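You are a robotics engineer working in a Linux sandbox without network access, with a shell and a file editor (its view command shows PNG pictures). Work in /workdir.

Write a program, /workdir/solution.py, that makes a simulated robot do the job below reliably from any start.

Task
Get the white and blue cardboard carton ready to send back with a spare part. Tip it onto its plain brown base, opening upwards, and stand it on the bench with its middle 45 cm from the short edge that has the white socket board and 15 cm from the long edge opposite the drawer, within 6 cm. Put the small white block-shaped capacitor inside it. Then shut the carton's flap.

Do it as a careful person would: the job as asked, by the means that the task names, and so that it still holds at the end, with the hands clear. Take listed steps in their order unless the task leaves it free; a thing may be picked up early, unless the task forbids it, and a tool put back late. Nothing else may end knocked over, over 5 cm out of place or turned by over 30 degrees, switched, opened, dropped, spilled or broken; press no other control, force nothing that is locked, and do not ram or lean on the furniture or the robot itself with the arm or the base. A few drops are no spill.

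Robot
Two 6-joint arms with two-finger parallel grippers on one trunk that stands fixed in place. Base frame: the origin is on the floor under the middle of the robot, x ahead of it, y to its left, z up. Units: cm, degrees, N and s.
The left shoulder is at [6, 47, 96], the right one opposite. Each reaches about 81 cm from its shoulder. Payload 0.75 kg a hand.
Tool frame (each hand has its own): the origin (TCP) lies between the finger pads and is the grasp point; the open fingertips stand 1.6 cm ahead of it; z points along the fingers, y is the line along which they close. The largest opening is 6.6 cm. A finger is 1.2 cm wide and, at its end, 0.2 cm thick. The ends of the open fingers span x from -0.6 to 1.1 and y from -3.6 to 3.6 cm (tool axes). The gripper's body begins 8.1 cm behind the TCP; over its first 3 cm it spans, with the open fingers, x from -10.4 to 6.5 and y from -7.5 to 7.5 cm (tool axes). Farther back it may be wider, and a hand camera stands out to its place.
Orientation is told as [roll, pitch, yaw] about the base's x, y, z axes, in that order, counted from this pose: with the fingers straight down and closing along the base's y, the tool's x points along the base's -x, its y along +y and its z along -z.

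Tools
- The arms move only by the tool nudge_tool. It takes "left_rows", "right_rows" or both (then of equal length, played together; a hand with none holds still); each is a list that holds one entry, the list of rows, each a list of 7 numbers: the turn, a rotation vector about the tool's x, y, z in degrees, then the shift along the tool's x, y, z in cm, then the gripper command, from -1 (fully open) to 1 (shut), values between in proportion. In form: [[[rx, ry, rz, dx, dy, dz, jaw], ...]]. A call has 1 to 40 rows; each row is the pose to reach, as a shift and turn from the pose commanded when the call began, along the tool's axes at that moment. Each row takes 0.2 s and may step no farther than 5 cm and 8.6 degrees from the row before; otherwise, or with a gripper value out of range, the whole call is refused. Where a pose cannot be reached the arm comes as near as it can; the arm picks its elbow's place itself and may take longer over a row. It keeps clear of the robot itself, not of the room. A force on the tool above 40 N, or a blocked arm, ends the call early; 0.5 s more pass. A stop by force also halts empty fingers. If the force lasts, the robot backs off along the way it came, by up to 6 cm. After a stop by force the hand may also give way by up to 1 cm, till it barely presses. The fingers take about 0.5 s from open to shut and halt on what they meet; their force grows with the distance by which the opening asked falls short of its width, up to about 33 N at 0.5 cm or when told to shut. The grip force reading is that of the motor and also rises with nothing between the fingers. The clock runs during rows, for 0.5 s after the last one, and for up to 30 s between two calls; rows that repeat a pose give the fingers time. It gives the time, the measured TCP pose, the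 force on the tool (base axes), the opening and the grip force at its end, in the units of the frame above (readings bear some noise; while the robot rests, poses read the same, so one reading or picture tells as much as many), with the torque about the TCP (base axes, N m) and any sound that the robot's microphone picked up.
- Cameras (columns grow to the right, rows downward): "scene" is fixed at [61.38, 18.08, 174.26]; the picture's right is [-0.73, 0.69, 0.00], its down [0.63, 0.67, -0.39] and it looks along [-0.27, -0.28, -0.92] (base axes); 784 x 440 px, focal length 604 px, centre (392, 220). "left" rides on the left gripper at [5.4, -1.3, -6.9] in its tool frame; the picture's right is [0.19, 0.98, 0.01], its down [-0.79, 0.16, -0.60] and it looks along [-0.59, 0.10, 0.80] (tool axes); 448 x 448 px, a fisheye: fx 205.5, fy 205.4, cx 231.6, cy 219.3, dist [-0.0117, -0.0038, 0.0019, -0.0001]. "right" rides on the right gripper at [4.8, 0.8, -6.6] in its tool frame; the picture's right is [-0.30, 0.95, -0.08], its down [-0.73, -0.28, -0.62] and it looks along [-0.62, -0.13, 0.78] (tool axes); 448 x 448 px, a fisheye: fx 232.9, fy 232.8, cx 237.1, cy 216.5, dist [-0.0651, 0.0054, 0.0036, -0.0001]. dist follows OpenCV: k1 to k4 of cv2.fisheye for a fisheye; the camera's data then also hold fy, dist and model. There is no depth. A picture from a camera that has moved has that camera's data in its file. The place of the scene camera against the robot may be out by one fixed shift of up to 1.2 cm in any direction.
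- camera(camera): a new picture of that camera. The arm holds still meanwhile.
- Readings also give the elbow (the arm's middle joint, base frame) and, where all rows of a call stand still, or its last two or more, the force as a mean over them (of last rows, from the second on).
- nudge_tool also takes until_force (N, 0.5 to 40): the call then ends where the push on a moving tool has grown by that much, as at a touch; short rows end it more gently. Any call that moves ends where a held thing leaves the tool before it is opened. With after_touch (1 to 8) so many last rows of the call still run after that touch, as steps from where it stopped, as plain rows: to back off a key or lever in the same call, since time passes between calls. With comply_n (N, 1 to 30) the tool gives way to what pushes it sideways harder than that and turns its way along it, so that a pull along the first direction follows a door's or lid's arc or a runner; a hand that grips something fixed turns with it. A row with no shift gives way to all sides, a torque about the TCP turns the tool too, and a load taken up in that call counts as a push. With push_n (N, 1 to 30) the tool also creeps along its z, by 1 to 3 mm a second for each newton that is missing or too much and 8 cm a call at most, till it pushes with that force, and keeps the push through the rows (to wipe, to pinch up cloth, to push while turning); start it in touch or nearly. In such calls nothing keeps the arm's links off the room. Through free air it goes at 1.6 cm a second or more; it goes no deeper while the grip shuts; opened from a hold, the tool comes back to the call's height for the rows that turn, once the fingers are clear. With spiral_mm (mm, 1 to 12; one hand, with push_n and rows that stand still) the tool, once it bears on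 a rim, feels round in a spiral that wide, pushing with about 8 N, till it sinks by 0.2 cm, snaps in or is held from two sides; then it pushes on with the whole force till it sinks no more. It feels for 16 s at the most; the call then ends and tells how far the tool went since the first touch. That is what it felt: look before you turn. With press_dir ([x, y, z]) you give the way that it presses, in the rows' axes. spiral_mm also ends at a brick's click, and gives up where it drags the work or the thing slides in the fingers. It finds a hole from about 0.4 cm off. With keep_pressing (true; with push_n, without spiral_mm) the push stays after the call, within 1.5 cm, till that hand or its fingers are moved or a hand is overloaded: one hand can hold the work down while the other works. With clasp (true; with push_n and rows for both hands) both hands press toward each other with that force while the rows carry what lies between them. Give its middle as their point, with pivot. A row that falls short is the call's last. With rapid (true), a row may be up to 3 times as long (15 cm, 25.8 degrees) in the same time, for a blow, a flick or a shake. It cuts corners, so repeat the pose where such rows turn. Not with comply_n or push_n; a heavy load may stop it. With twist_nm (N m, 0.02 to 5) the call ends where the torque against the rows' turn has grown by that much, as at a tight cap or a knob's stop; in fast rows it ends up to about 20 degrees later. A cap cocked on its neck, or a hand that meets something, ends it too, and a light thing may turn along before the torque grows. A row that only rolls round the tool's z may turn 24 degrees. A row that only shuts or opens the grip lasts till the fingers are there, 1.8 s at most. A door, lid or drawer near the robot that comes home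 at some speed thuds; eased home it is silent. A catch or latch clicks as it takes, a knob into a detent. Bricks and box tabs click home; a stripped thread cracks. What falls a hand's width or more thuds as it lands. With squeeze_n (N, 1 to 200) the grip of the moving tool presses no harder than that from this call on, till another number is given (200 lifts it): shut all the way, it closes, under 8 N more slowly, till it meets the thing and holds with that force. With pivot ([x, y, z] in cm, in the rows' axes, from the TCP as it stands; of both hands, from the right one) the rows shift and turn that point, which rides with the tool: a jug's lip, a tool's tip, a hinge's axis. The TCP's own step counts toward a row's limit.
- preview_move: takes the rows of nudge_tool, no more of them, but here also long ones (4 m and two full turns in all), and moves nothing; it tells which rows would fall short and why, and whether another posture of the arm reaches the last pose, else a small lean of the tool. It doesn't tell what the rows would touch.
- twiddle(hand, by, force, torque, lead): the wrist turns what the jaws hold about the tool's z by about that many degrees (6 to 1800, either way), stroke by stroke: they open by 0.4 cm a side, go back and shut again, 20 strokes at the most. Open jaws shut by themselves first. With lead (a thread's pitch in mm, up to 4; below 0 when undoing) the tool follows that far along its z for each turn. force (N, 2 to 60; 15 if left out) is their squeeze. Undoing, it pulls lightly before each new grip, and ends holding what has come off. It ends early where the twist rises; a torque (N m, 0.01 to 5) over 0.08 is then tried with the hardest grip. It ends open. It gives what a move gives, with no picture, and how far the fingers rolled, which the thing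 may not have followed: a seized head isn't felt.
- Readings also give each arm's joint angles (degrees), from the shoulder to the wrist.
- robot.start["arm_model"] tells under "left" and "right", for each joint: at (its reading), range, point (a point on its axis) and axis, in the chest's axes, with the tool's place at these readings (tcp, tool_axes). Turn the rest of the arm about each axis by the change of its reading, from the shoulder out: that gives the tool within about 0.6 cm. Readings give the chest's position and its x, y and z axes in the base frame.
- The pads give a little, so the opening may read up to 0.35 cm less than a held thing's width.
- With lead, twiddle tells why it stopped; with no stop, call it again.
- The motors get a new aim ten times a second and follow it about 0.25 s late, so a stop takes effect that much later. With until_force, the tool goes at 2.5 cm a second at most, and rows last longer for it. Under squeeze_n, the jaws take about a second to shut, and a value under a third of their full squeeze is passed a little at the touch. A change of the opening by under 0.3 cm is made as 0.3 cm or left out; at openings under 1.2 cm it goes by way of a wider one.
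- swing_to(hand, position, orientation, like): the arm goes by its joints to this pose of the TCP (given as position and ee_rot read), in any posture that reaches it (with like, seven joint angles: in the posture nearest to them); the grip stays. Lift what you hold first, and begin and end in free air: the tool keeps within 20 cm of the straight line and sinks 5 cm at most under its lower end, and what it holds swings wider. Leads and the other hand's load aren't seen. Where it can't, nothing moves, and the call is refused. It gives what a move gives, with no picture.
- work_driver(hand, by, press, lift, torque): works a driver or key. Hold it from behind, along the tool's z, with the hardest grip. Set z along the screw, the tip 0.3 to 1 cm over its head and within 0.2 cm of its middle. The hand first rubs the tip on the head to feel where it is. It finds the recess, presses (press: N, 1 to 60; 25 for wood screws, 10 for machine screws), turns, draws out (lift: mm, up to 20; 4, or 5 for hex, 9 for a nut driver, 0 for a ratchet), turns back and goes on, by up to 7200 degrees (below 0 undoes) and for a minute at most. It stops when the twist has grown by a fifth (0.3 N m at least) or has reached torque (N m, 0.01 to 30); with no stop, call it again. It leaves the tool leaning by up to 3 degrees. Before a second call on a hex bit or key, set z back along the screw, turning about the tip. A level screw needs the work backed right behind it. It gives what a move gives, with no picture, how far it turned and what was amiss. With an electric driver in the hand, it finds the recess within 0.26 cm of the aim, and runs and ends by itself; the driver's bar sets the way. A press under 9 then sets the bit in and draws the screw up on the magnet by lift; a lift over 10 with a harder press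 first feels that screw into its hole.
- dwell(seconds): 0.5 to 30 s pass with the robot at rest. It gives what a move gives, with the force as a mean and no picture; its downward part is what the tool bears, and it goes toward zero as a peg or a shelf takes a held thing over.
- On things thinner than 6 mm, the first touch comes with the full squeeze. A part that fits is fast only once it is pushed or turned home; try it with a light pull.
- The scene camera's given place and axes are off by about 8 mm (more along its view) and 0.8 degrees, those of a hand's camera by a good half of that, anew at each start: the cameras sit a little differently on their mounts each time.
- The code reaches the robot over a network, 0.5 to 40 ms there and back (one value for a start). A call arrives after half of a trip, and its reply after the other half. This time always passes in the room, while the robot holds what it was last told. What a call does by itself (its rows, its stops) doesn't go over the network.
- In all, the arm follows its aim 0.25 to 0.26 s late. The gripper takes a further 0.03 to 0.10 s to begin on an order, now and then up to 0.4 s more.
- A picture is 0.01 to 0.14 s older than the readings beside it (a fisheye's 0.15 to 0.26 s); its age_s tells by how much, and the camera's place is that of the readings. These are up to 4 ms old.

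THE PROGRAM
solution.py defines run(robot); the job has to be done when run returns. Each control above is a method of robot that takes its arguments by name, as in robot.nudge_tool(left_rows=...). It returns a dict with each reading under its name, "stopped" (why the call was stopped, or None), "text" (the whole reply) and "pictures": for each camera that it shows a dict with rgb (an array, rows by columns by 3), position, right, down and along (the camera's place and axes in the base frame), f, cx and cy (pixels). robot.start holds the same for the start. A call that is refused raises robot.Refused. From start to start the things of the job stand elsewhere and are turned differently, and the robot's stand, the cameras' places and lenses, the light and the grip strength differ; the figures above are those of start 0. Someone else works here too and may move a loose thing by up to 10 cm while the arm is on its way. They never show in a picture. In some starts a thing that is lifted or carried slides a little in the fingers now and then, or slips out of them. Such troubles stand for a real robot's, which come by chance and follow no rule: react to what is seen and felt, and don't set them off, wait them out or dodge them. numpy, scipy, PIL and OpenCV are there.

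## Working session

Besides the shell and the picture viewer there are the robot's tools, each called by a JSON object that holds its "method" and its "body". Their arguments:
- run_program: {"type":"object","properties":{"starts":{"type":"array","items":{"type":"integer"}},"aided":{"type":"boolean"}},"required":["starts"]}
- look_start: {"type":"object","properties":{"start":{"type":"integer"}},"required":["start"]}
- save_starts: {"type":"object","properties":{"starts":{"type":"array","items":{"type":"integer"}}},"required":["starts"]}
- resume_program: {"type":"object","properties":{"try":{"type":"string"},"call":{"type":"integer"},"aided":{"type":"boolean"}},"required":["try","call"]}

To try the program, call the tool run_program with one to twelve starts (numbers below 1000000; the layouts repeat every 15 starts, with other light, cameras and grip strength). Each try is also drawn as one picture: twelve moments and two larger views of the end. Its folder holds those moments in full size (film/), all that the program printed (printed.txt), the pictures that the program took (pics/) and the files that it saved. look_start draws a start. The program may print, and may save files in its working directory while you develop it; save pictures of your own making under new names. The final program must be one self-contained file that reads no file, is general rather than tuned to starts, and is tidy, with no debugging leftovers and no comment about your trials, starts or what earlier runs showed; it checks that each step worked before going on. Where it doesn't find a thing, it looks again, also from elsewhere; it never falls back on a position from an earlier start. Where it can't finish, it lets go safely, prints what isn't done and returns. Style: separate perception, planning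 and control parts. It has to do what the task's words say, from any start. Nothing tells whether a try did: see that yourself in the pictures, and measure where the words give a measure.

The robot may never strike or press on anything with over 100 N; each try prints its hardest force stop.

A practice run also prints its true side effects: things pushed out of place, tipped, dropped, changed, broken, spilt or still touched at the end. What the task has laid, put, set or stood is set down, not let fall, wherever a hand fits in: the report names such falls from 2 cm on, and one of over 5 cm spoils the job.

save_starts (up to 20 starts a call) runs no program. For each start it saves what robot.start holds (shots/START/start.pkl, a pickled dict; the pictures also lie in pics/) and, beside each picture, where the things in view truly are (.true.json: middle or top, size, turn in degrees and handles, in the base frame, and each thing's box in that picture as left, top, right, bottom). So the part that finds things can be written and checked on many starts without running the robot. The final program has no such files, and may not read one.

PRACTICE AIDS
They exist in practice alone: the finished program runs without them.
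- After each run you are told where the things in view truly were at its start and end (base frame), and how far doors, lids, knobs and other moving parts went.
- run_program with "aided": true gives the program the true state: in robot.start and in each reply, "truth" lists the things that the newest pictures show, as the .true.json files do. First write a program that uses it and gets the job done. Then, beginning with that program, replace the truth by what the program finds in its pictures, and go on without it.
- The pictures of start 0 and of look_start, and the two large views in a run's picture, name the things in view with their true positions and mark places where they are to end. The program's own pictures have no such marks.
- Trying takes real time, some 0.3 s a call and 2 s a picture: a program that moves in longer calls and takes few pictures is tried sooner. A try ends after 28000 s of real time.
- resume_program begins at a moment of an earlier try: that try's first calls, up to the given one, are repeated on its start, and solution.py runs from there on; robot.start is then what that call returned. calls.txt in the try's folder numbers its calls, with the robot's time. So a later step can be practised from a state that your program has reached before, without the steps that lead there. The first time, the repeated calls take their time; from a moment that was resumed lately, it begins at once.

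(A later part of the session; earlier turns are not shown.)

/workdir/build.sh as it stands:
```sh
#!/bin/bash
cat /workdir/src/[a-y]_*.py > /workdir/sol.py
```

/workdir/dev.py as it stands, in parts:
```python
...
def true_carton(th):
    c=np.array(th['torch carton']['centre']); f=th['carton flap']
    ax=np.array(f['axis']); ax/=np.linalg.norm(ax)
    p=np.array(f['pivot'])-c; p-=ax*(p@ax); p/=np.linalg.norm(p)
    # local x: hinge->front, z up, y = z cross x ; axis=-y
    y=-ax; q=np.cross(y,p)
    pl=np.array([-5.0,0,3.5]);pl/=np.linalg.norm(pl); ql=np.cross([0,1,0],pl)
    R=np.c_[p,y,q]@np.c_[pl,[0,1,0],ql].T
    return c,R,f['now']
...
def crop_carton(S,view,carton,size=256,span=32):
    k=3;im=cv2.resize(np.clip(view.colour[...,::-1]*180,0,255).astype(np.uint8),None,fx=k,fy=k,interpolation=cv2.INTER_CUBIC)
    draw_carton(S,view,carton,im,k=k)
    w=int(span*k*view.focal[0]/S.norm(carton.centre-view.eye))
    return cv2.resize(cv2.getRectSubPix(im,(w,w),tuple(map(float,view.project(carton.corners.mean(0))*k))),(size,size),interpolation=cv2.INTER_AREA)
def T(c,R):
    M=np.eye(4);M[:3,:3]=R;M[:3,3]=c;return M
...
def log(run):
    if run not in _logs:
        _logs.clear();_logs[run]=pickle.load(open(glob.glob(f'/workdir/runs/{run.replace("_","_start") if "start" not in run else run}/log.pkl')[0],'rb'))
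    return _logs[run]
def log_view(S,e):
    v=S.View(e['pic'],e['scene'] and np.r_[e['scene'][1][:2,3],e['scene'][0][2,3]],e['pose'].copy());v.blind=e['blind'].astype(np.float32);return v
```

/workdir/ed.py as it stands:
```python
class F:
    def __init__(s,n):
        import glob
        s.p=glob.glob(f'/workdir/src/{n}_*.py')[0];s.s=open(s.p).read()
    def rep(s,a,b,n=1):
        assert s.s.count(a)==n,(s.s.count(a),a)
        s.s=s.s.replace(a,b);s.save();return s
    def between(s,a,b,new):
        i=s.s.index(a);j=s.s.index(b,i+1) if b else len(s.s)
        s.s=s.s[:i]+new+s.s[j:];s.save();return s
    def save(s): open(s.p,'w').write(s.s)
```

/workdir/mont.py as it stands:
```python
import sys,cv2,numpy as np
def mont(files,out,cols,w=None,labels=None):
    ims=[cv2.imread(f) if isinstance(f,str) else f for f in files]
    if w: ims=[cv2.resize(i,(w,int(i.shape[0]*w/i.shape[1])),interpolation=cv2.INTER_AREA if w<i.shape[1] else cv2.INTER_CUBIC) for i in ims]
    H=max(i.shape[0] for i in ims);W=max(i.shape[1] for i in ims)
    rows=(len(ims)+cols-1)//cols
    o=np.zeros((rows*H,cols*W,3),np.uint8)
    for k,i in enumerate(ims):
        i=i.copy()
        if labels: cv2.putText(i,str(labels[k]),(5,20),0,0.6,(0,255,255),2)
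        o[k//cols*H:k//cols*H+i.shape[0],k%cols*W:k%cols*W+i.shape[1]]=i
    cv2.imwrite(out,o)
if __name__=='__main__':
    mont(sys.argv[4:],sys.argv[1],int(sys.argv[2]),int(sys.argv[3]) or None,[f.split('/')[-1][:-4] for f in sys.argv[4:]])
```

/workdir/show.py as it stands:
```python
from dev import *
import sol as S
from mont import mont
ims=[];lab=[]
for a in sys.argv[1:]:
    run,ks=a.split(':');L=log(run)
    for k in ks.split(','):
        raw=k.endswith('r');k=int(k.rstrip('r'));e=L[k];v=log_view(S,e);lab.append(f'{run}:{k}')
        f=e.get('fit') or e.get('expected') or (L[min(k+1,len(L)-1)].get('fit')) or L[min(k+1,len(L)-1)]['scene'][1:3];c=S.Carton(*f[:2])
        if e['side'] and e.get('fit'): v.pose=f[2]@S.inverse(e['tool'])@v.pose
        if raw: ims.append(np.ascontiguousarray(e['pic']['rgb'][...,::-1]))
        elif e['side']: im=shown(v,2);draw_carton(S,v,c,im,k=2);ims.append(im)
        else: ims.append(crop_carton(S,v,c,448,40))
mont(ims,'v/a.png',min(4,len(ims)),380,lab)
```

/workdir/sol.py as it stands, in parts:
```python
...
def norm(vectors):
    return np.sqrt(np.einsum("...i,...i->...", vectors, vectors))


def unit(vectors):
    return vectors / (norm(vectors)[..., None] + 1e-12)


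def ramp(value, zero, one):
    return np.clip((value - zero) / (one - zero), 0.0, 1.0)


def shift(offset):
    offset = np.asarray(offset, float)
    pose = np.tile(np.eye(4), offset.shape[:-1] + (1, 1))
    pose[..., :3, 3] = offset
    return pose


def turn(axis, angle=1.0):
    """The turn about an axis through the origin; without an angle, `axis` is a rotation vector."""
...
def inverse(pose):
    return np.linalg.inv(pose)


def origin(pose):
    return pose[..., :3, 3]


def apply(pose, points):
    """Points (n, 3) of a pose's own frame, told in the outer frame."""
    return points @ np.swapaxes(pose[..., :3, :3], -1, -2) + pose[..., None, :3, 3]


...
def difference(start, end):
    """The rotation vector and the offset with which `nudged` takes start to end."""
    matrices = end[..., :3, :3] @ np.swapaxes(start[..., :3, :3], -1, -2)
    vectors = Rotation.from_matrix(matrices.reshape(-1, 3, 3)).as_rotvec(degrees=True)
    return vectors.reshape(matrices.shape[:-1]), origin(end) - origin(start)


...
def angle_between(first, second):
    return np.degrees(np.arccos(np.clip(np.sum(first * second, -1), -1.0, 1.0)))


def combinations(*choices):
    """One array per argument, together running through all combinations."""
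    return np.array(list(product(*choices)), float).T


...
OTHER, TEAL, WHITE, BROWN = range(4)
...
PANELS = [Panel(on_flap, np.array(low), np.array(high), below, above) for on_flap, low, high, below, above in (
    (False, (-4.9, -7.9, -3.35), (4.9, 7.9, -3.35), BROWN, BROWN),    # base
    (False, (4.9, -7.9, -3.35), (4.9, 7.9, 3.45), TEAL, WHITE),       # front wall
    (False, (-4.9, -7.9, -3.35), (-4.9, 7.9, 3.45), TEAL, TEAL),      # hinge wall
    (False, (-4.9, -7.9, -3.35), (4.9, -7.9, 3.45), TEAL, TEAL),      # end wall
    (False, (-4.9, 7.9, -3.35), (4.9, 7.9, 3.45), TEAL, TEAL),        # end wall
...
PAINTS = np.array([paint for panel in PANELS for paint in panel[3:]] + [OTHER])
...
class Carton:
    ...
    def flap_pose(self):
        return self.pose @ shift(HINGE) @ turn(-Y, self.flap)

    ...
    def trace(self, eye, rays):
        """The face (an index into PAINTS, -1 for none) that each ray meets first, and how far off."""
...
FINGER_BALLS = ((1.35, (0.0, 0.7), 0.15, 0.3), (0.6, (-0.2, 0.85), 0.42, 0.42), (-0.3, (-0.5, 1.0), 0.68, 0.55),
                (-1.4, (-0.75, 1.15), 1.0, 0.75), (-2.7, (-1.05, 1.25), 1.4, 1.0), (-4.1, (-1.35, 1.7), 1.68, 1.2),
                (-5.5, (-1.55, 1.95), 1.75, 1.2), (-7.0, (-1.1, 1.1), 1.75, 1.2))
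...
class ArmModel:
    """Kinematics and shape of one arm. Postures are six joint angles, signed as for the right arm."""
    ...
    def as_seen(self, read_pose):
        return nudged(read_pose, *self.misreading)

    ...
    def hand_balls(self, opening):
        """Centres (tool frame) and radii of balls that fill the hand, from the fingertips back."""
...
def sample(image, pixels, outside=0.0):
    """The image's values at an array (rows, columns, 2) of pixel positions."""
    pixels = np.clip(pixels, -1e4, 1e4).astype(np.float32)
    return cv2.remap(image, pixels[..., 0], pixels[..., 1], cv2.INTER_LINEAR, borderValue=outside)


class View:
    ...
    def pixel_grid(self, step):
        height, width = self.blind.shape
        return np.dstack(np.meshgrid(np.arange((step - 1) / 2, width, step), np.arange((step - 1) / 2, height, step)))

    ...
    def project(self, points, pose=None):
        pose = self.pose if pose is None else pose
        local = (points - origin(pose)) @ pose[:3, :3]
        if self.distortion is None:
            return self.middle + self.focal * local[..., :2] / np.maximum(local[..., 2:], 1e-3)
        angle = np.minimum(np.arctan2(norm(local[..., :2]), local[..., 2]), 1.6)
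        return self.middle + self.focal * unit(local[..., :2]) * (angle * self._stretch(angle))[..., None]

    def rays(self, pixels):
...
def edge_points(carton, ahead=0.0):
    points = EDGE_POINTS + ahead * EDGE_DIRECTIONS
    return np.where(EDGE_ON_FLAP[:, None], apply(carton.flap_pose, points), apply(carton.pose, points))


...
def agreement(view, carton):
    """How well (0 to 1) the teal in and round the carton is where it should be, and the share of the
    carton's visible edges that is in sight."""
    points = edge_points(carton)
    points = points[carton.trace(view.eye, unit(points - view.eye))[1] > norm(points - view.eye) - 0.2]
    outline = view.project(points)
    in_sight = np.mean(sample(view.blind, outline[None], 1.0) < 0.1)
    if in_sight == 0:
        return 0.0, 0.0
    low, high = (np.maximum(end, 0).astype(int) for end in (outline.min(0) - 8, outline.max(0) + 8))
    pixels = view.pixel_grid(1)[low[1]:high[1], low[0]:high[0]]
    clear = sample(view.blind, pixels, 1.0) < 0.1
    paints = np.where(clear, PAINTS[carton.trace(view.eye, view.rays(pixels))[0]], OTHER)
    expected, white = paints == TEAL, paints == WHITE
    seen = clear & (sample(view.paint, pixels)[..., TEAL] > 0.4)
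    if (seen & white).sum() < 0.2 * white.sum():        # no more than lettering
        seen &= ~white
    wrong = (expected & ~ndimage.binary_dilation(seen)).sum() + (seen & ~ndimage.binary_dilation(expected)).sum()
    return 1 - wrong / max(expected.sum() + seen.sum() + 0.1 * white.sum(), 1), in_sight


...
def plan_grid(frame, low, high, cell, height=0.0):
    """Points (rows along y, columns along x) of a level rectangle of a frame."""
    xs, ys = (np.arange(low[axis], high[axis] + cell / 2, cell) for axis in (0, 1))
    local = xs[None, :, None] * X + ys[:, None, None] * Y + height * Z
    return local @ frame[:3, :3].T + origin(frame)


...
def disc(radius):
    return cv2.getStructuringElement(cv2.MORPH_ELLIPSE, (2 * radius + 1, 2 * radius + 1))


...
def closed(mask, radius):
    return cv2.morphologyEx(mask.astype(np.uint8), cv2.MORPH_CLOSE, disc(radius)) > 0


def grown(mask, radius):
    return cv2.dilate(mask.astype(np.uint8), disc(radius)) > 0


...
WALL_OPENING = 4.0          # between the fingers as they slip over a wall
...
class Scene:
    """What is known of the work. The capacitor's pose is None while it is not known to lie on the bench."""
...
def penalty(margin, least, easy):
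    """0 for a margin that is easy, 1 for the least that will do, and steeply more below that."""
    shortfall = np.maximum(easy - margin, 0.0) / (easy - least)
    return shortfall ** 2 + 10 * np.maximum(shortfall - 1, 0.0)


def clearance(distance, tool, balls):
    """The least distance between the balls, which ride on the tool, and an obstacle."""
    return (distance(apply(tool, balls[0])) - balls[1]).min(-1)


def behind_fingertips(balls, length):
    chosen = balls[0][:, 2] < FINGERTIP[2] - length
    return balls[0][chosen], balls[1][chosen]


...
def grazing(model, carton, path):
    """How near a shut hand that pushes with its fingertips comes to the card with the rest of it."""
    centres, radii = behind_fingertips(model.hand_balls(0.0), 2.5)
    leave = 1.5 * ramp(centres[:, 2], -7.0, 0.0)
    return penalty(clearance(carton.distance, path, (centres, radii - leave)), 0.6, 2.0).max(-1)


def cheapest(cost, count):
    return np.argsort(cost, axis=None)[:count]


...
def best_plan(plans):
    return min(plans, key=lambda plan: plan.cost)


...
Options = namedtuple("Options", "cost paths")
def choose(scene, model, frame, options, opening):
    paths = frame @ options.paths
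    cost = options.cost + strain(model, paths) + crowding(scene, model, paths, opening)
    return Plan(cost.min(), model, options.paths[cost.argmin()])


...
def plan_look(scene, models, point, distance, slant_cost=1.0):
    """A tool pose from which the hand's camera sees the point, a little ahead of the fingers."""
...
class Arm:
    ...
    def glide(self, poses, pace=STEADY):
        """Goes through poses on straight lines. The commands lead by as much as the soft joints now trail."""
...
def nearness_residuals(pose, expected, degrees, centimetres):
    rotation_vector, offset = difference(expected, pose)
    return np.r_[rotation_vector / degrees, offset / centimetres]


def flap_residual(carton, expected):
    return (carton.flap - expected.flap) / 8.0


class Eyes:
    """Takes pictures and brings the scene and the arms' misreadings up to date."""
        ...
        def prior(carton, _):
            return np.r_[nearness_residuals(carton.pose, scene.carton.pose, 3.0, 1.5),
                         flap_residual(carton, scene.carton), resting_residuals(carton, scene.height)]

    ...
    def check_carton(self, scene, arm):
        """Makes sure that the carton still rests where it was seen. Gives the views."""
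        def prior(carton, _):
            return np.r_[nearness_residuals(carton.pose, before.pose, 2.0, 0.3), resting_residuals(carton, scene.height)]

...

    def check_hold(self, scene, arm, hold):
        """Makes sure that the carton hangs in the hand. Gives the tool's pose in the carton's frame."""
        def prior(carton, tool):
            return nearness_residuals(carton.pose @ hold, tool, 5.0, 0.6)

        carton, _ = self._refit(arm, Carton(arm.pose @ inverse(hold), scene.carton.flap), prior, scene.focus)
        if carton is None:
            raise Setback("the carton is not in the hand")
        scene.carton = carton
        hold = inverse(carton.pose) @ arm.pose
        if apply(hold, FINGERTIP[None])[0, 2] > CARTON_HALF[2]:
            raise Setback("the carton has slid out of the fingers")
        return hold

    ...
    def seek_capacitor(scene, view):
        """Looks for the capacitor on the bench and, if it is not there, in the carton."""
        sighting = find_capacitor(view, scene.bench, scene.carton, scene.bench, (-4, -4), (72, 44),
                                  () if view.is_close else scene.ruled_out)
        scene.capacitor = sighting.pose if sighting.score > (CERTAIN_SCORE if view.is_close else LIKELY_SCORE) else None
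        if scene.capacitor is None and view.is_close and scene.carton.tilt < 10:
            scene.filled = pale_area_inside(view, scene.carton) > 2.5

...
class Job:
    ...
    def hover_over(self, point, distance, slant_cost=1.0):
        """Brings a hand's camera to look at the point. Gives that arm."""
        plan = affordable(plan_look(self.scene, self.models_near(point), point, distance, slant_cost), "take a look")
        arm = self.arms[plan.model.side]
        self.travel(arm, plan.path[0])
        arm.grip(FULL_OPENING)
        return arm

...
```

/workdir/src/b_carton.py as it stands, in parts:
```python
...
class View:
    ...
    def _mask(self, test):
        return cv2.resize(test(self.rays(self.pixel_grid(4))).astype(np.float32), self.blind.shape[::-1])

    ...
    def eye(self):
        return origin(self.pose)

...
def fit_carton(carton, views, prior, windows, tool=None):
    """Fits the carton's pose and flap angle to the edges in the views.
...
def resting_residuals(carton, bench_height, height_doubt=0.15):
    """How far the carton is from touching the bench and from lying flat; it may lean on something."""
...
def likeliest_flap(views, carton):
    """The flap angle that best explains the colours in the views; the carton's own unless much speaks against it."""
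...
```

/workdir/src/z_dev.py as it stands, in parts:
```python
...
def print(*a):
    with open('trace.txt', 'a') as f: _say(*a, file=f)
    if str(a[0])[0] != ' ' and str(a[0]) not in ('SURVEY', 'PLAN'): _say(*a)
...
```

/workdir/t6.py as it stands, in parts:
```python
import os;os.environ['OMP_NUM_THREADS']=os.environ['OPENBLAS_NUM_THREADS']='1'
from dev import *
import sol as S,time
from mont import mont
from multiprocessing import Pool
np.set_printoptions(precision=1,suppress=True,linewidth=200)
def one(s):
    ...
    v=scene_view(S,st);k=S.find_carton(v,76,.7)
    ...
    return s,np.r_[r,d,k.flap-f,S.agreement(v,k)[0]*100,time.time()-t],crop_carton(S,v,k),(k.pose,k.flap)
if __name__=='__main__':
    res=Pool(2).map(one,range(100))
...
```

View /workdir/v/a.png

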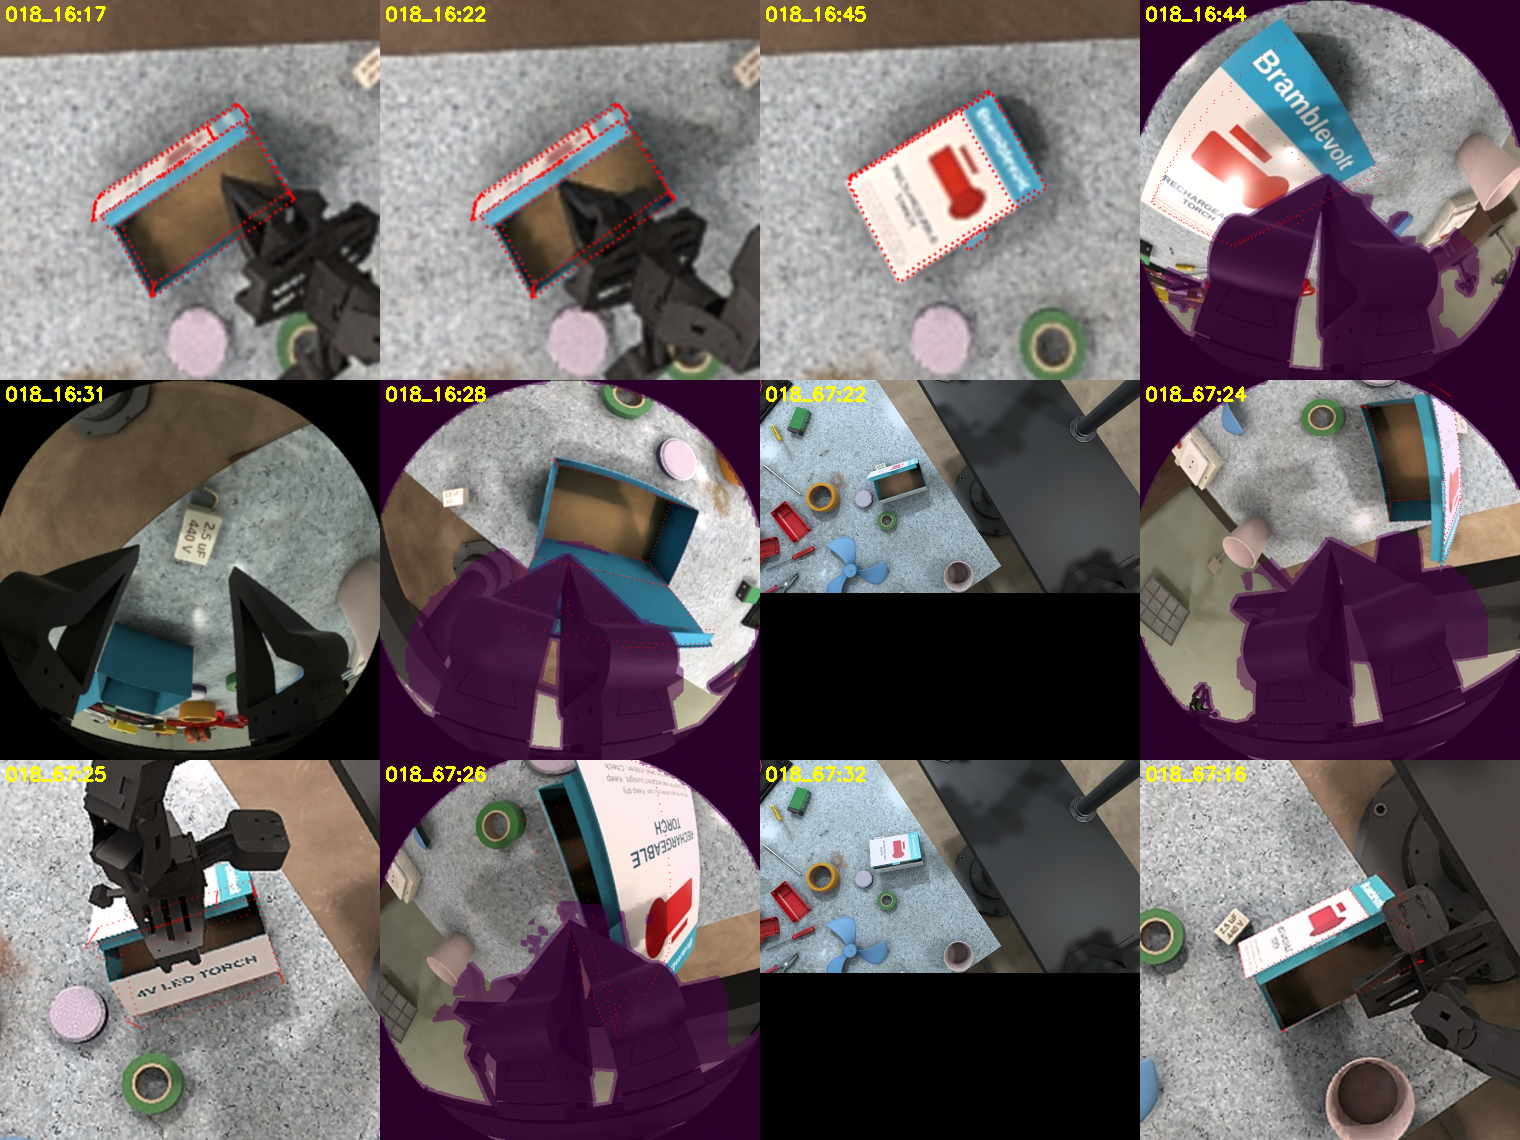

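```bash
cd /workdir && python - <<'E'
from ed import F
b=F('b')
b.between('''def agreement(''','''def turn_onto_carton''','''def agreement(view, carton):
    """How well (0 to 1) the colours in and round the carton are as they should be, and the share of the
    carton's visible edges that is in sight. Deep shade and lettering speak neither for it nor against it."""
    points = edge_points(carton)
    points = points[carton.trace(view.eye, unit(points - view.eye))[1] > norm(points - view.eye) - 0.2]
    outline = view.project(points)
    in_sight = np.mean(sample(view.blind, outline[None], 1.0) < 0.1)
    if in_sight == 0:
        return 0.0, 0.0
    low, high = (np.maximum(end, 0).astype(int) for end in (outline.min(0) - 8, outline.max(0) + 8))
    pixels = view.pixel_grid(1)[low[1]:high[1], low[0]:high[0]]
    _, teal, _, brown = cv2.split(sample(view.paint, pixels))
    clear = (sample(view.blind, pixels, 1.0) < 0.1) & ((sample(view.colour, pixels).max(2) > 0.3) | (teal > 0.4))
    paints = np.where(clear, PAINTS[carton.trace(view.eye, view.rays(pixels))[0]], OTHER)
    seen, white = clear & (teal > 0.4), paints == WHITE
    if (seen & white).sum() < 0.2 * white.sum():
        seen &= ~white
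    stroke = int(np.clip(0.5 * view.focal[0] / norm(points - view.eye).min(), 2, 8))
    wrong = (((paints == TEAL) & ~grown(closed(teal > 0.15, stroke), 1)).sum() + (seen & ~grown(paints == TEAL, 1)).sum()
             + ((paints == BROWN) & ~grown(brown > 0.2, 1)).sum() / 2)
    return 1 - wrong / max((paints == TEAL).sum() + seen.sum() + (paints == BROWN).sum() / 2 + white.sum() / 10, 1), in_sight


''')
c=F('c')
i=c.s.index('def disc(');j=c.s.index('def bare_top')
morph=c.s[i:j];c.rep(morph,'')
b.rep('class View:',morph+'class View:')
e=F('e')
e.between('def grazing(','def cheapest(','''def grazing(model, carton, approach, push):
    """How near a shut hand comes to the card on its way there, and then with all but its fingertips."""
    balls = model.hand_balls(0.0)
    return (penalty(clearance(carton.distance, approach, balls), 0.6, 1.8).max(-1)
            + penalty(clearance(carton.distance, push, behind_fingertips(balls, 5.0)), 0.3, 1.5).max(-1))


''')
e.rep('''    cost = grazing(model, carton, paths)
''','''    steepness = 90.0 - angle_between(poses[..., :3, 2], -side * carton.flap_pose[:, :3, 2])
    cost = grazing(model, carton, paths[:, :5], paths[:, 5:]) + penalty(steepness.min(-1), 0.0, 25.0)
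''').rep("Options(grazing(model, carton, paths[:, :3]), paths), 0.0)","Options(grazing(model, carton, paths[:, :2], paths[:, 2:3]), paths), 0.0)")
e.rep("CARRY_HEIGHT = 3.0","CARRY_HEIGHT = 3.6").rep(".min(-1), 1.0, -1.0).sum(-1) * 3",".min(-1), 1.7, -1.0).sum(-1) * 3")
g=F('g')
g.rep('''            return nearness_residuals(carton.pose @ hold, tool, 5.0, 0.6)
''','''            rise = tool[2, 3] - arm.pose[2, 3]      # which the scene camera, from above, hardly shows
            return np.r_[nearness_residuals(carton.pose @ hold, tool, 5.0, 0.6), rise / 0.08]
''')
E
./build.sh
cat > t15.py <<'E'
import os;os.environ['OMP_NUM_THREADS']=os.environ['OPENBLAS_NUM_THREADS']='1'
from dev import *
import sol as S,types
from multiprocessing import Pool
np.set_printoptions(precision=1,suppress=True,linewidth=200)
AG=[];_ag=S.agreement
def ag(*a):
    r=_ag(*a);AG.append(r);return r
S.agreement=ag
def truth(e):
    if 'carton flap' not in e['th']: return None
    c,R,f=true_carton(e['th']);return S.Carton(T(c,R),f)
class A:
    def __init__(s,e):
        s.read_pose=e['read'];s.opening=e['opening'];s.side=e['side'];s.model=S.ArmModel(e['side'],None,S.inverse(e['tool'])@e['pose']);s.model.misreading=S.difference(e['read'],e['tool'])
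    pose=property(lambda s:s.model.as_seen(s.read_pose))
def replay(L,k,off=np.zeros(3)):
    e=L[k];ey=S.Eyes(None,[]);ey.scene_view=lambda f:log_view(S,L[k-1]);ey.hand_view=lambda a,f:log_view(S,e)
    arm=A(e);ex=S.Carton(S.shift(off)@e['expected'][0],e['expected'][1]);sc=S.Scene(e['scene'][0],None,ex);AG.clear();ok=True
    try:
        if 'check_hold' in e['who']: ey.check_hold(sc,arm,S.inverse(ex.pose)@arm.pose)
        else: ey.check_carton(sc,arm)
    except S.Setback: ok=False
    return ok,sc.carton,arm
def one(run):
    L=log(run);o=[];base=None;n=0;lo=[1,1];rng=np.random.default_rng(0)
    for k,e in enumerate(L):
        if 'expected' not in e: continue
        ok,c,arm=replay(L,k);t=truth(e) or S.Carton(*(e['fit'] or e['expected'])[:2]);n+=1
        if base is None: base=c.centre-t.centre
        err=c.centre-t.centre-base;ea=S.norm(S.difference(t.pose,c.pose)[0]);a=np.round(np.array(AG).ravel()*100).astype(int)
        if ok: lo=np.minimum(lo,[AG[0][0],AG[1][0]])
        if not ok or S.norm(err)>.9 or ea>3.5 or abs(c.flap-t.flap)>7: o.append(f' {k} {ok} {a} {err} {ea:.1f} flap {c.flap:.0f}/{t.flap:.0f} {e["who"][-5:-3]}')
        if len(sys.argv)>2 and ok and 'check_hold' not in e['who']:
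            ok2,c2,_=replay(L,k,rng.uniform(2.5,6)*S.turn(S.Z,rng.uniform(0,360))[:3,0])
            if ok2: o.append(f'  missed move {k} {np.round(np.array(AG).ravel()*100).astype(int)} {c2.centre-c.centre}')
    return f'{run} n {n} lowest {lo*100}\n'+'\n'.join(o)
if __name__=='__main__':
    for r in Pool(2).imap(one,sys.argv[1].split(',')):print(r)
E
time python t15.py 018_16,018_67,016_9,018_0,018_91,016_14 m
```

```text
018_16 n 30 lowest [82.3 96.8]
 2 True [ 99  99 100 100] [0. 0. 0.] 0.8 flap 92/84 ['check_carton', 'w']
 7 True [99 83 98 65] [-0.   0.1 -0.2] 0.6 flap 91/84 ['check_carton', 'w']
 9 True [ 99  49 100  34] [-0.1 -0.  -0.1] 0.5 flap 91/84 ['check_carton', 'w']
 11 True [ 99  49 100  28] [ 0.  -0.1 -0.1] 1.6 flap 93/84 ['check_hold', 'w']
 13 True [ 90  62 100  25] [-0.3 -0.1  1.5] 1.6 flap 84/84 ['check_hold', 'w']
 15 True [ 91  67 100  25] [-0.1 -0.   1.1] 2.0 flap 82/84 ['check_hold', 'w']
  missed move 28 [ 4 12 99 69] [-5.  -1.3  0. ]
  missed move 35 [96 50 98 47] [1.2 1.9 0. ]
 44 False [80 28 95 62 80 28] [ 0.5 -0.1 -0.2] 0.7 flap 0/-0 ['check_carton', 'w']
 49 False [ 79  52 100  59  78  53] [-0.2  0.  -0.2] 0.1 flap 1/-0 ['check_carton', 'w']
 54 False [78 52 99 58 78 52] [-0.2 -0.  -0.2] 0.1 flap 1/-0 ['check_carton', 'w']
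 59 False [79 54 99 59 79 54] [-0.2 -0.  -0.2] 0.1 flap 2/-0 ['check_carton', 'w']
 64 True [83 62 99 56] [-0.  -0.1 -0.2] 0.3 flap 7/-0 ['check_carton', 'w']
 66 False [76 67 99 55 83 61] [ 1.1 -0.4 -0.2] 0.3 flap 0/-0 ['check_carton', 'w']
018_67 n 20 lowest [93.8 96. ]
 8 False [32 79 95 72 32 78] [6.7 1.5 0.1] 4.9 flap 67/68 ['check_carton', 'w']
 19 True [ 98  51 100  11] [-0.1  0.7  1.6] 0.9 flap 65/65 ['check_hold', 'w']
 21 True [ 98  53 100  11] [-0.   0.5  1.2] 0.8 flap 65/65 ['check_hold', 'w']
 26 False [50 76 94 54 48 76] [ 0.4  1.9 -1.6] 21.3 flap 65/30 ['check_carton', 'w']
 31 False [69 66 49 68 71 64] [0.8 3.  0.1] 7.6 flap 32/17 ['check_carton', 'w']
 37 False [12 48 35 65 11 44] [ 1.3  3.9 -0. ] 2.9 flap 17/8 ['check_carton', 'w']
 41 False [ 51 100  98  92  51 100] [-0.3  1.2  0. ] 2.0 flap 10/8 ['check_carton', 'w']
 45 False [ 51 100  98  92  51 100] [-0.3  1.2  0. ] 2.2 flap 11/8 ['check_carton', 'w']
 49 False [ 51 100  98  91  51 100] [-0.2  1.1  0. ] 2.2 flap 11/8 ['check_carton', 'w']
 53 False [ 51 100  98  92  51 100] [-0.2  1.2  0. ] 2.2 flap 11/8 ['check_carton', 'w']
 57 False [ 51 100  98  92  51 100] [-0.3  1.2  0.1] 2.2 flap 11/8 ['check_carton', 'w']
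016_9 n 26 lowest [93.8 94. ]
 15 True [100  67 100  21] [0.1 0.2 1. ] 0.6 flap 79/79 ['check_hold', 'w']
 29 False [60 58 27 66 61 58] [-5.8  6.7  0. ] 2.0 flap 116/114 ['check_carton', 'w']
 38 True [96 28 98 24] [0.3 0.2 0.1] 1.0 flap 63/114 ['check_hold', 'w']
  missed move 55 [83 52 95 72] [-3.5  3.1 -0. ]
  missed move 58 [ 83  84 100  66] [-1.6 -1.9 -0.1]
018_0 n 16 lowest [96.8 96.6]
  missed move 32 [ 85 100  98  46] [-2.3  1.8  0. ]
018_91 n 15 lowest [94.8 72.5]
  missed move 5 [ 82 100  99  80] [ 2.3 -0.3  0.1]
 13 True [99 59 99 33] [0.5 1.1 1.2] 0.8 flap 102/99 ['check_hold', 'w']
016_14 n 17 lowest [92.2 95. ]
  missed move 5 [ 87 100  99  85] [ 1.9  1.1 -0. ]
 15 True [98 77 99 42] [ 0.4 -0.  -0.1] 4.1 flap 84/90 ['check_hold', 'w']
  missed move 34 [82 72 99 72] [2. 1. 0.]
real	0m44.732s
user	1m22.218s
sys	0m1.271s
```

```bash
cd /workdir && cat > t16.py <<'E'
from t15 import *
from mont import mont
ims=[];lab=[]
for a in sys.argv[1:]:
    run,k=a.split(':');k=int(k);L=log(run);near=L[k]['side'];ok,c,arm=replay(L,k if near else k+1);v=log_view(S,L[k])
    if near: v.pose=arm.pose@arm.model.camera_mount
    ims.append(crop_carton(S,v,c,380,30 if not near else 20));lab+=[a,'']
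    v.colour=v.paint[...,[3,1,1]]*(1-v.blind[...,None])+.3*v.blind[...,None];ims.append(crop_carton(S,v,c,380,30 if not near else 20))
mont(ims,'v/a.png',6,250,lab)
E
python t16.py 018_67:40 018_16:48 018_16:22; python - <<'E'
from t15 import *
L=log('018_91')
for k,e in enumerate(L):
    if 'expected' in e:
        replay(L,k);print(k,np.round(np.array(AG).ravel()*100).astype(int),end=' ')
E
```

```text
2 [100  55 100  93] 5 [100 100  99  80] 7 [100  92  99  55] 9 [100  76  97  42] 11 [100  82  97  31] 13 [99 59 99 33] 15 [ 99  61 100  34] 18 [99 51 99  7] 20 [ 98  46 100  46] 25 [99 46 98 45] 27 [99 46 98 46] 29 [96 41 99 48] 32 [ 99 100  96  89] 34 [98 96 97 87] 36 [95 83 72 64 95 82] 
```

View /workdir/v/a.png

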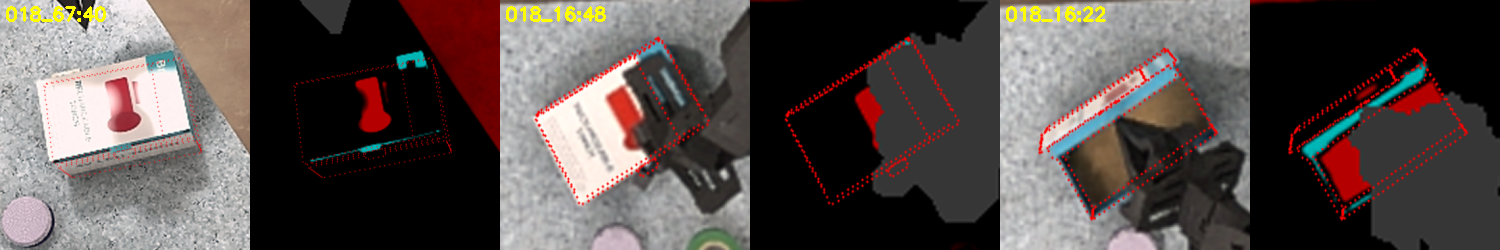

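```bash
cd /workdir && python - <<'E'
from t15 import *
L=log('018_16');ok,c,arm=replay(L,47);v=log_view(S,L[47]);v.pose=arm.pose@arm.model.camera_mount
g=S.plan_grid(c.flap_pose,(0,-4),(10,5),.5);p=S.sample(v.paint,v.project(g))[...,3]
for y,r in zip(np.arange(-4,5.1,.5),p): print('%5.1f'%y,''.join('#' if x>.5 else '.' for x in r))
E
python show.py 018_91:36,18,23r,22r
```

```text
 -4.0 .....................
 -3.5 .....................
 -3.0 .....................
 -2.5 .....................
 -2.0 .....................
 -1.5 .....................
 -1.0 ..............###....
 -0.5 ....#############....
  0.0 ....##############...
  0.5 ....##############...
  1.0 ....##############...
  1.5 ....#############....
  2.0 ..............###....
  2.5 ......######.........
  3.0 ......######.........
  3.5 .....................
  4.0 .....................
  4.5 .....................
  5.0 .....................
```

View /workdir/v/a.png

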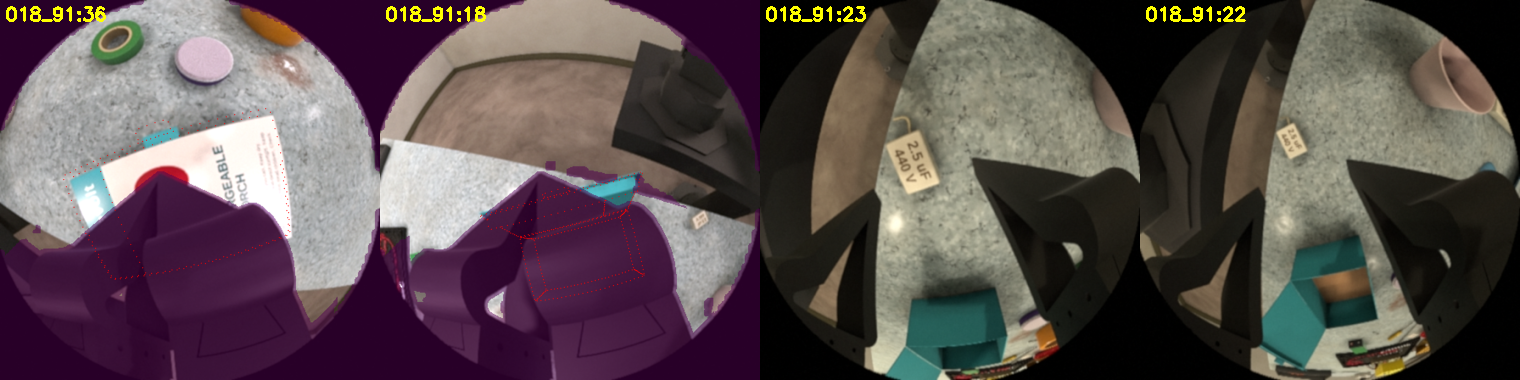

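```bash
cd /workdir && python - <<'E'
from ed import F
F('a').rep('''TEAL, TEAL),            # pull tab
''','''TEAL, TEAL),            # pull tab
    (True, (1.9, -0.7, 0.01), (8.3, 1.7, 0.01), TEAL, BROWN),          # red emblem, roughly
''')
b=F('b')
b.rep('''    for panel in PANELS:
        size''','''    for panel in PANELS[:-1]:
        size''')
b.between('''    _, teal, _, brown = cv2.split(sample(view.paint, pixels))
    clear''','''def turn_onto_carton''','''    _, teal, _, brown = cv2.split(sample(view.paint, pixels))
    colour = sample(view.colour, pixels)
    clear = (sample(view.blind, pixels, 1.0) < 0.1) & ((colour.max(2) > 0.3) | (teal > 0.4))
    glare = (colour.min(2) > 1.15) | (sample(view.clipped, pixels) > 0.5)
    paints = np.where(clear, PAINTS[carton.trace(view.eye, view.rays(pixels))[0]], OTHER)
    seen, white = clear & (teal > 0.4), paints == WHITE
    if (seen & white).sum() < 0.2 * white.sum():
        seen &= ~white
    stroke = int(np.clip(0.5 * view.focal[0] / norm(points - view.eye).min(), 2, 8))
    missing = (paints == TEAL) & ~grown(closed(teal > 0.15, stroke), 1)
    wrong = ((missing * (1 - 0.75 * glare)).sum() + (seen & ~grown(paints == TEAL, 1)).sum()
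             + ((paints == BROWN) & ~grown(brown > 0.2, 1)).sum() / 2)
    evidence = (paints == TEAL).sum() + seen.sum() + (paints == BROWN).sum() / 2 + white.sum() / 10
    return 1 - wrong / max(evidence, 1), in_sight


''').rep("Deep shade and lettering speak neither for it nor against it.","Deep shade, glare and lettering count for little.")
b.rep('''        offsets = centres - self.eye
        apart = norm(offsets) > radii + doubt
        offsets, radii = offsets[apart], radii[apart]

        def covered(margin):
            graze = np.sqrt(norm(offsets) ** 2 - np.maximum(radii + margin, 0) ** 2)
            return self._mask(lambda rays: (rays @ offsets.T > graze).any(-1))

''','''        def covered(margin):
            return self._mask(lambda rays: meets_balls(rays, offsets[apart], np.maximum(radii[apart] + margin, 0)))

        offsets = centres - self.eye
        apart = norm(offsets) > radii + doubt
''')
F('a').rep('''def box_corners(''','''def meets_balls(rays, centres, radii):
    """Whether rays from the origin meet any of the balls."""
    return (rays @ centres.T > np.sqrt(norm(centres) ** 2 - radii ** 2)).any(-1)


def box_corners(''')
e=F('e')
e.rep('''def cheapest(cost''','''def blindness(model, carton, tool, opening):
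    """How little of the carton the hand's camera sees past the fingers."""
    centres, radii = (part[:4 * len(FINGER_BALLS)] for part in model.hand_balls(opening))
    rays = unit(apply(inverse(tool @ model.camera_mount), edge_points(carton)[::11]))
    covered = meets_balls(rays, apply(inverse(model.camera_mount), centres), radii + 0.2)
    return ramp((~covered & (angle_between(rays, Z) < 58.0)).mean(-1), 0.6, 0.15)


def cheapest(cost''')
e.between("    camera = paths[:, 0] @ model.camera_mount","    keep = np.flatnonzero","    cost += blindness(model, Carton(np.eye(4), start), paths[:, 0], 0.0)\n")
e.rep('''
    grip, stand = combinations(''','''    cost += blindness(model, carton, entries[:, 0], WALL_OPENING)

    grip, stand = combinations(''')
e.between('''    return best_plan(choose(scene, model, scene.carton.pose, Options(grazing''','''# ---- Getting from''','''    costs = (grazing(model, carton, paths[:, :2], paths[:, 2:3]) + blindness(model, carton, paths[:, 0], 0.0)
             for model in models)
    return best_plan(choose(scene, model, scene.carton.pose, Options(cost, paths), 0.0)
                     for model, cost in zip(models, costs))


''')
g=F('g')
g.between('''        far_match, far_share = agreement(far, carton)
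        rotation_vector''','''            arm.model.misreading = rotation_vector''','''        (far_match, far_share), (near_match, near_share) = agreement(far, carton), agreement(near, carton)
        rotation_vector, offset = difference(arm.read_pose, tool)
        plausible = norm(rotation_vector) < 16 and norm(offset) < 7
        unmistakable = near_match > 0.9 and near_share > 0.4 and norm(origin(tool) - origin(arm.pose)) < 2.0
        if plausible and near_match > 0.8 and (far_match > 0.8 or far_share < 0.25 or unmistakable):
''')
g.between('''        def prior(carton, _):
            return np.r_[nearness_residuals(carton.pose, scene.carton.pose, 3.0''','''        match = agreement(view, carton)[0]''','''        def prior(carton, _):
            return np.r_[nearness_residuals(carton.pose, before.pose, 3.0, 1.5),
                         flap_residual(carton, before), resting_residuals(carton, scene.height)]

        before = replace(scene.carton, flap=likeliest_flap([view], scene.carton))
        carton, _ = fit_carton(before, [view], prior, (6, 5, 4, 3, 2, 2))
        if max(carton.flap, before.flap) < 9.0:         # so small a gap shows only from close by
            carton = replace(carton, flap=before.flap)
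''')
g.rep('''        arm.glide(path[-1:])
        self.eyes.check_carton(scene, arm)
''','''        arm.glide(path[-1:])
        self.eyes.check_carton(scene, self.hover_over(scene.carton.centre, 25.0, slant=45.0))
''')
g.rep("def hover_over(self, point, distance, slant_cost=1.0):","def hover_over(self, point, distance, slant=10.0):").rep("point, distance, slant_cost), \"take","point, distance, slant), \"take").rep("self.hover_over(spot, 40.0, 3.0)","self.hover_over(spot, 40.0)")
g.between('''        spots = [(spot, 27.0''','''            self.eyes.seek_capacitor(scene, view)
            if scene.filled or''','''        for spot in (scene.focus, *scene.lookouts):
            _, view = self.eyes.check_carton(scene, self.hover_over(spot, 28.0))
''').rep("SHUT_FLAP = 4.0","SHUT_FLAP = 5.0")
e.rep("def plan_look(scene, models, point, distance, slant_cost=1.0):","def plan_look(scene, models, point, distance, wanted_slant):").rep("cost = slant_cost * (slant / 45) ** 2 + penalty(","cost = ((slant - wanted_slant) / 20) ** 2\n        cost += penalty(")
E
./build.sh; python t15.py 018_16,018_67,018_91 | grep -v check_hold; python t6.py | tail; python t10.py "range(0,15)" | cut -c1-14,85-
```

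```text
018_16 n 30 lowest [82.3 96.8]
 2 True [ 99  99 100 100] [0. 0. 0.] 0.8 flap 92/84 ['check_carton', 'w']
 7 True [99 83 98 65] [-0.   0.1 -0.2] 0.6 flap 91/84 ['check_carton', 'w']
 9 True [ 99  49 100  34] [-0.1 -0.  -0.1] 0.5 flap 91/84 ['check_carton', 'w']
 44 False [80 28 95 62 80 28] [ 0.5 -0.1 -0.2] 0.7 flap 0/-0 ['check_carton', 'w']
 49 False [ 79  52 100  59  78  53] [-0.2  0.  -0.2] 0.1 flap 1/-0 ['check_carton', 'w']
 54 False [78 52 99 58 78 52] [-0.2 -0.  -0.2] 0.1 flap 1/-0 ['check_carton', 'w']
 59 False [79 54 99 59 79 54] [-0.2 -0.  -0.2] 0.1 flap 2/-0 ['check_carton', 'w']
 64 True [83 62 99 56] [-0.  -0.1 -0.2] 0.3 flap 7/-0 ['check_carton', 'w']
 66 False [76 67 99 55 83 61] [ 1.1 -0.4 -0.2] 0.3 flap 0/-0 ['check_carton', 'w']
018_67 n 20 lowest [93.8 96. ]
 8 False [32 79 95 72 32 78] [6.7 1.5 0.1] 4.9 flap 67/68 ['check_carton', 'w']
 26 False [50 76 94 54 48 76] [ 0.4  1.9 -1.6] 21.3 flap 65/30 ['check_carton', 'w']
 31 False [69 66 49 68 71 64] [0.8 3.  0.1] 7.6 flap 32/17 ['check_carton', 'w']
 37 False [12 48 35 65 11 44] [ 1.3  3.9 -0. ] 2.9 flap 17/8 ['check_carton', 'w']
 41 False [ 51 100  98  92  51 100] [-0.3  1.2  0. ] 2.0 flap 10/8 ['check_carton', 'w']
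 45 False [ 51 100  98  92  51 100] [-0.3  1.2  0. ] 2.2 flap 11/8 ['check_carton', 'w']
 49 False [ 51 100  98  91  51 100] [-0.2  1.1  0. ] 2.2 flap 11/8 ['check_carton', 'w']
 53 False [ 51 100  98  92  51 100] [-0.2  1.2  0. ] 2.2 flap 11/8 ['check_carton', 'w']
 57 False [ 51 100  98  92  51 100] [-0.3  1.2  0.1] 2.2 flap 11/8 ['check_carton', 'w']
018_91 n 15 lowest [94.8 72.5]
none []
med [ 0.1 -0.1  0.1  0.1  0.2  0.6  0.1 99.6  2.6] mad [0.7 0.7 0.6 1.2 0.9 0.7 1.7 0.5 0.1] [92.  92.6 94.4 95.  95.  95.2 95.3 95.3]
70 [-8.6 -1.  -0.9 -1.3 -0.1  0.4  7.9 97.4  2.5]
38 [-7.6  1.2  0.6 -0.9  0.3  1.  11.1 92.6  2.6]
78 [-0.1  1.1 -0.1 -1.7  1.1  0.4 22.5 99.7  2.6]
48 [ 0.1  0.5  0.  -0.8 -0.1  0.3 22.3 99.9  2.6]
99 [ -2.8  -3.4  -0.2   2.3  -2.8   0.2 -20.3 100.    2.5]
36 [-0.5 -0.9  0.1  0.1  1.8 -0.2 18.2 99.7  2.5]
50 [-1.2 -3.4  0.3 -0.5 -0.2  0.2 17.3 99.4  2.5]
13 [ 0.2 -0.  -0.1  0.  -0.4  0.  16.3 99.8  2.5]Traceback (most recent call last):
  File "<stdin>", line 2, in <module>
  File "/workdir/ed.py", line 6, in rep
    assert s.s.count(a)==n,(s.s.count(a),a)
           ^^^^^^^^^^^^^^^
AssertionError: (0, 'TEAL, TEAL),            # pull tab\n')
multiprocessing.pool.RemoteTraceback: 
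"""
Traceback (most recent call last):
  File "/workdir/t10.py", line 21, in one
    t=time.time();p=S.plan_carry(sc,ms);t1=time.time()-t
                    ~~~~~~~~~~~~^^^^^^^
  File "/workdir/sol.py", line 1288, in plan_carry
    stands = stand_options(scene, models)
  File "/workdir/sol.py", line 1269, in stand_options
    sweeps = sweep_options(model, WIDE_FLAP, 0.0)
  File "/workdir/sol.py", line 1145, in sweep_options
    cost = grazing(model, carton, paths[:, :5], paths[:, 5:]) + penalty(steepness.min(-1), 0.0, 25.0)
           ~~~~~~~^^^^^^^^^^^^^^^^^^^^^^^^^^^^^^^^^^^^^^^^^^^
  File "/workdir/sol.py", line 1093, in grazing
    return (penalty(clearance(carton.distance, approach, balls), 0.6, 1.8).max(-1)
                    ~~~~~~~~~^^^^^^^^^^^^^^^^^^^^^^^^^^^^^^^^^^
  File "/workdir/sol.py", line 1066, in clearance
    return (distance(apply(tool, balls[0])) - balls[1]).min(-1)
            ~~~~~~~~^^^^^^^^^^^^^^^^^^^^^^^
  File "/workdir/sol.py", line 168, in distance
    local = apply(inverse(self.flap_pose if on_flap else self.pose), points)
  File "/workdir/sol.py", line 62, in apply
    return points @ np.swapaxes(pose[..., :3, :3], -1, -2) + pose[..., None, :3, 3]
           ~~~~~~~^~~~~~~~~~~~~~~~~~~~~~~~~~~~~~~~~~~~~~~~
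ValueError: operands could not be broadcast together with remapped shapes [original->remapped]: (2016,5,54,3)->(2016,5,newaxis,newaxis) (13,3,3)->(13,newaxis,newaxis)  and requested shape (54,3)
"""

The above exception was the direct cause of the following exception:

Traceback (most recent call last):
  File "/workdir/t10.py", line 34, in <module>
    for r in Pool(2).imap(one,eval(sys.argv[1])):print(r)
             ~~~~~~~~~~~~^^^^^^^^^^^^^^^^^^^^^^^
ValueError: operands could not be broadcast together with remapped shapes [original->remapped]: (2016,5,54,3)->(2016,5,newaxis,newaxis) (13,3,3)->(13,newaxis,newaxis)  and requested shape (54,3)
```

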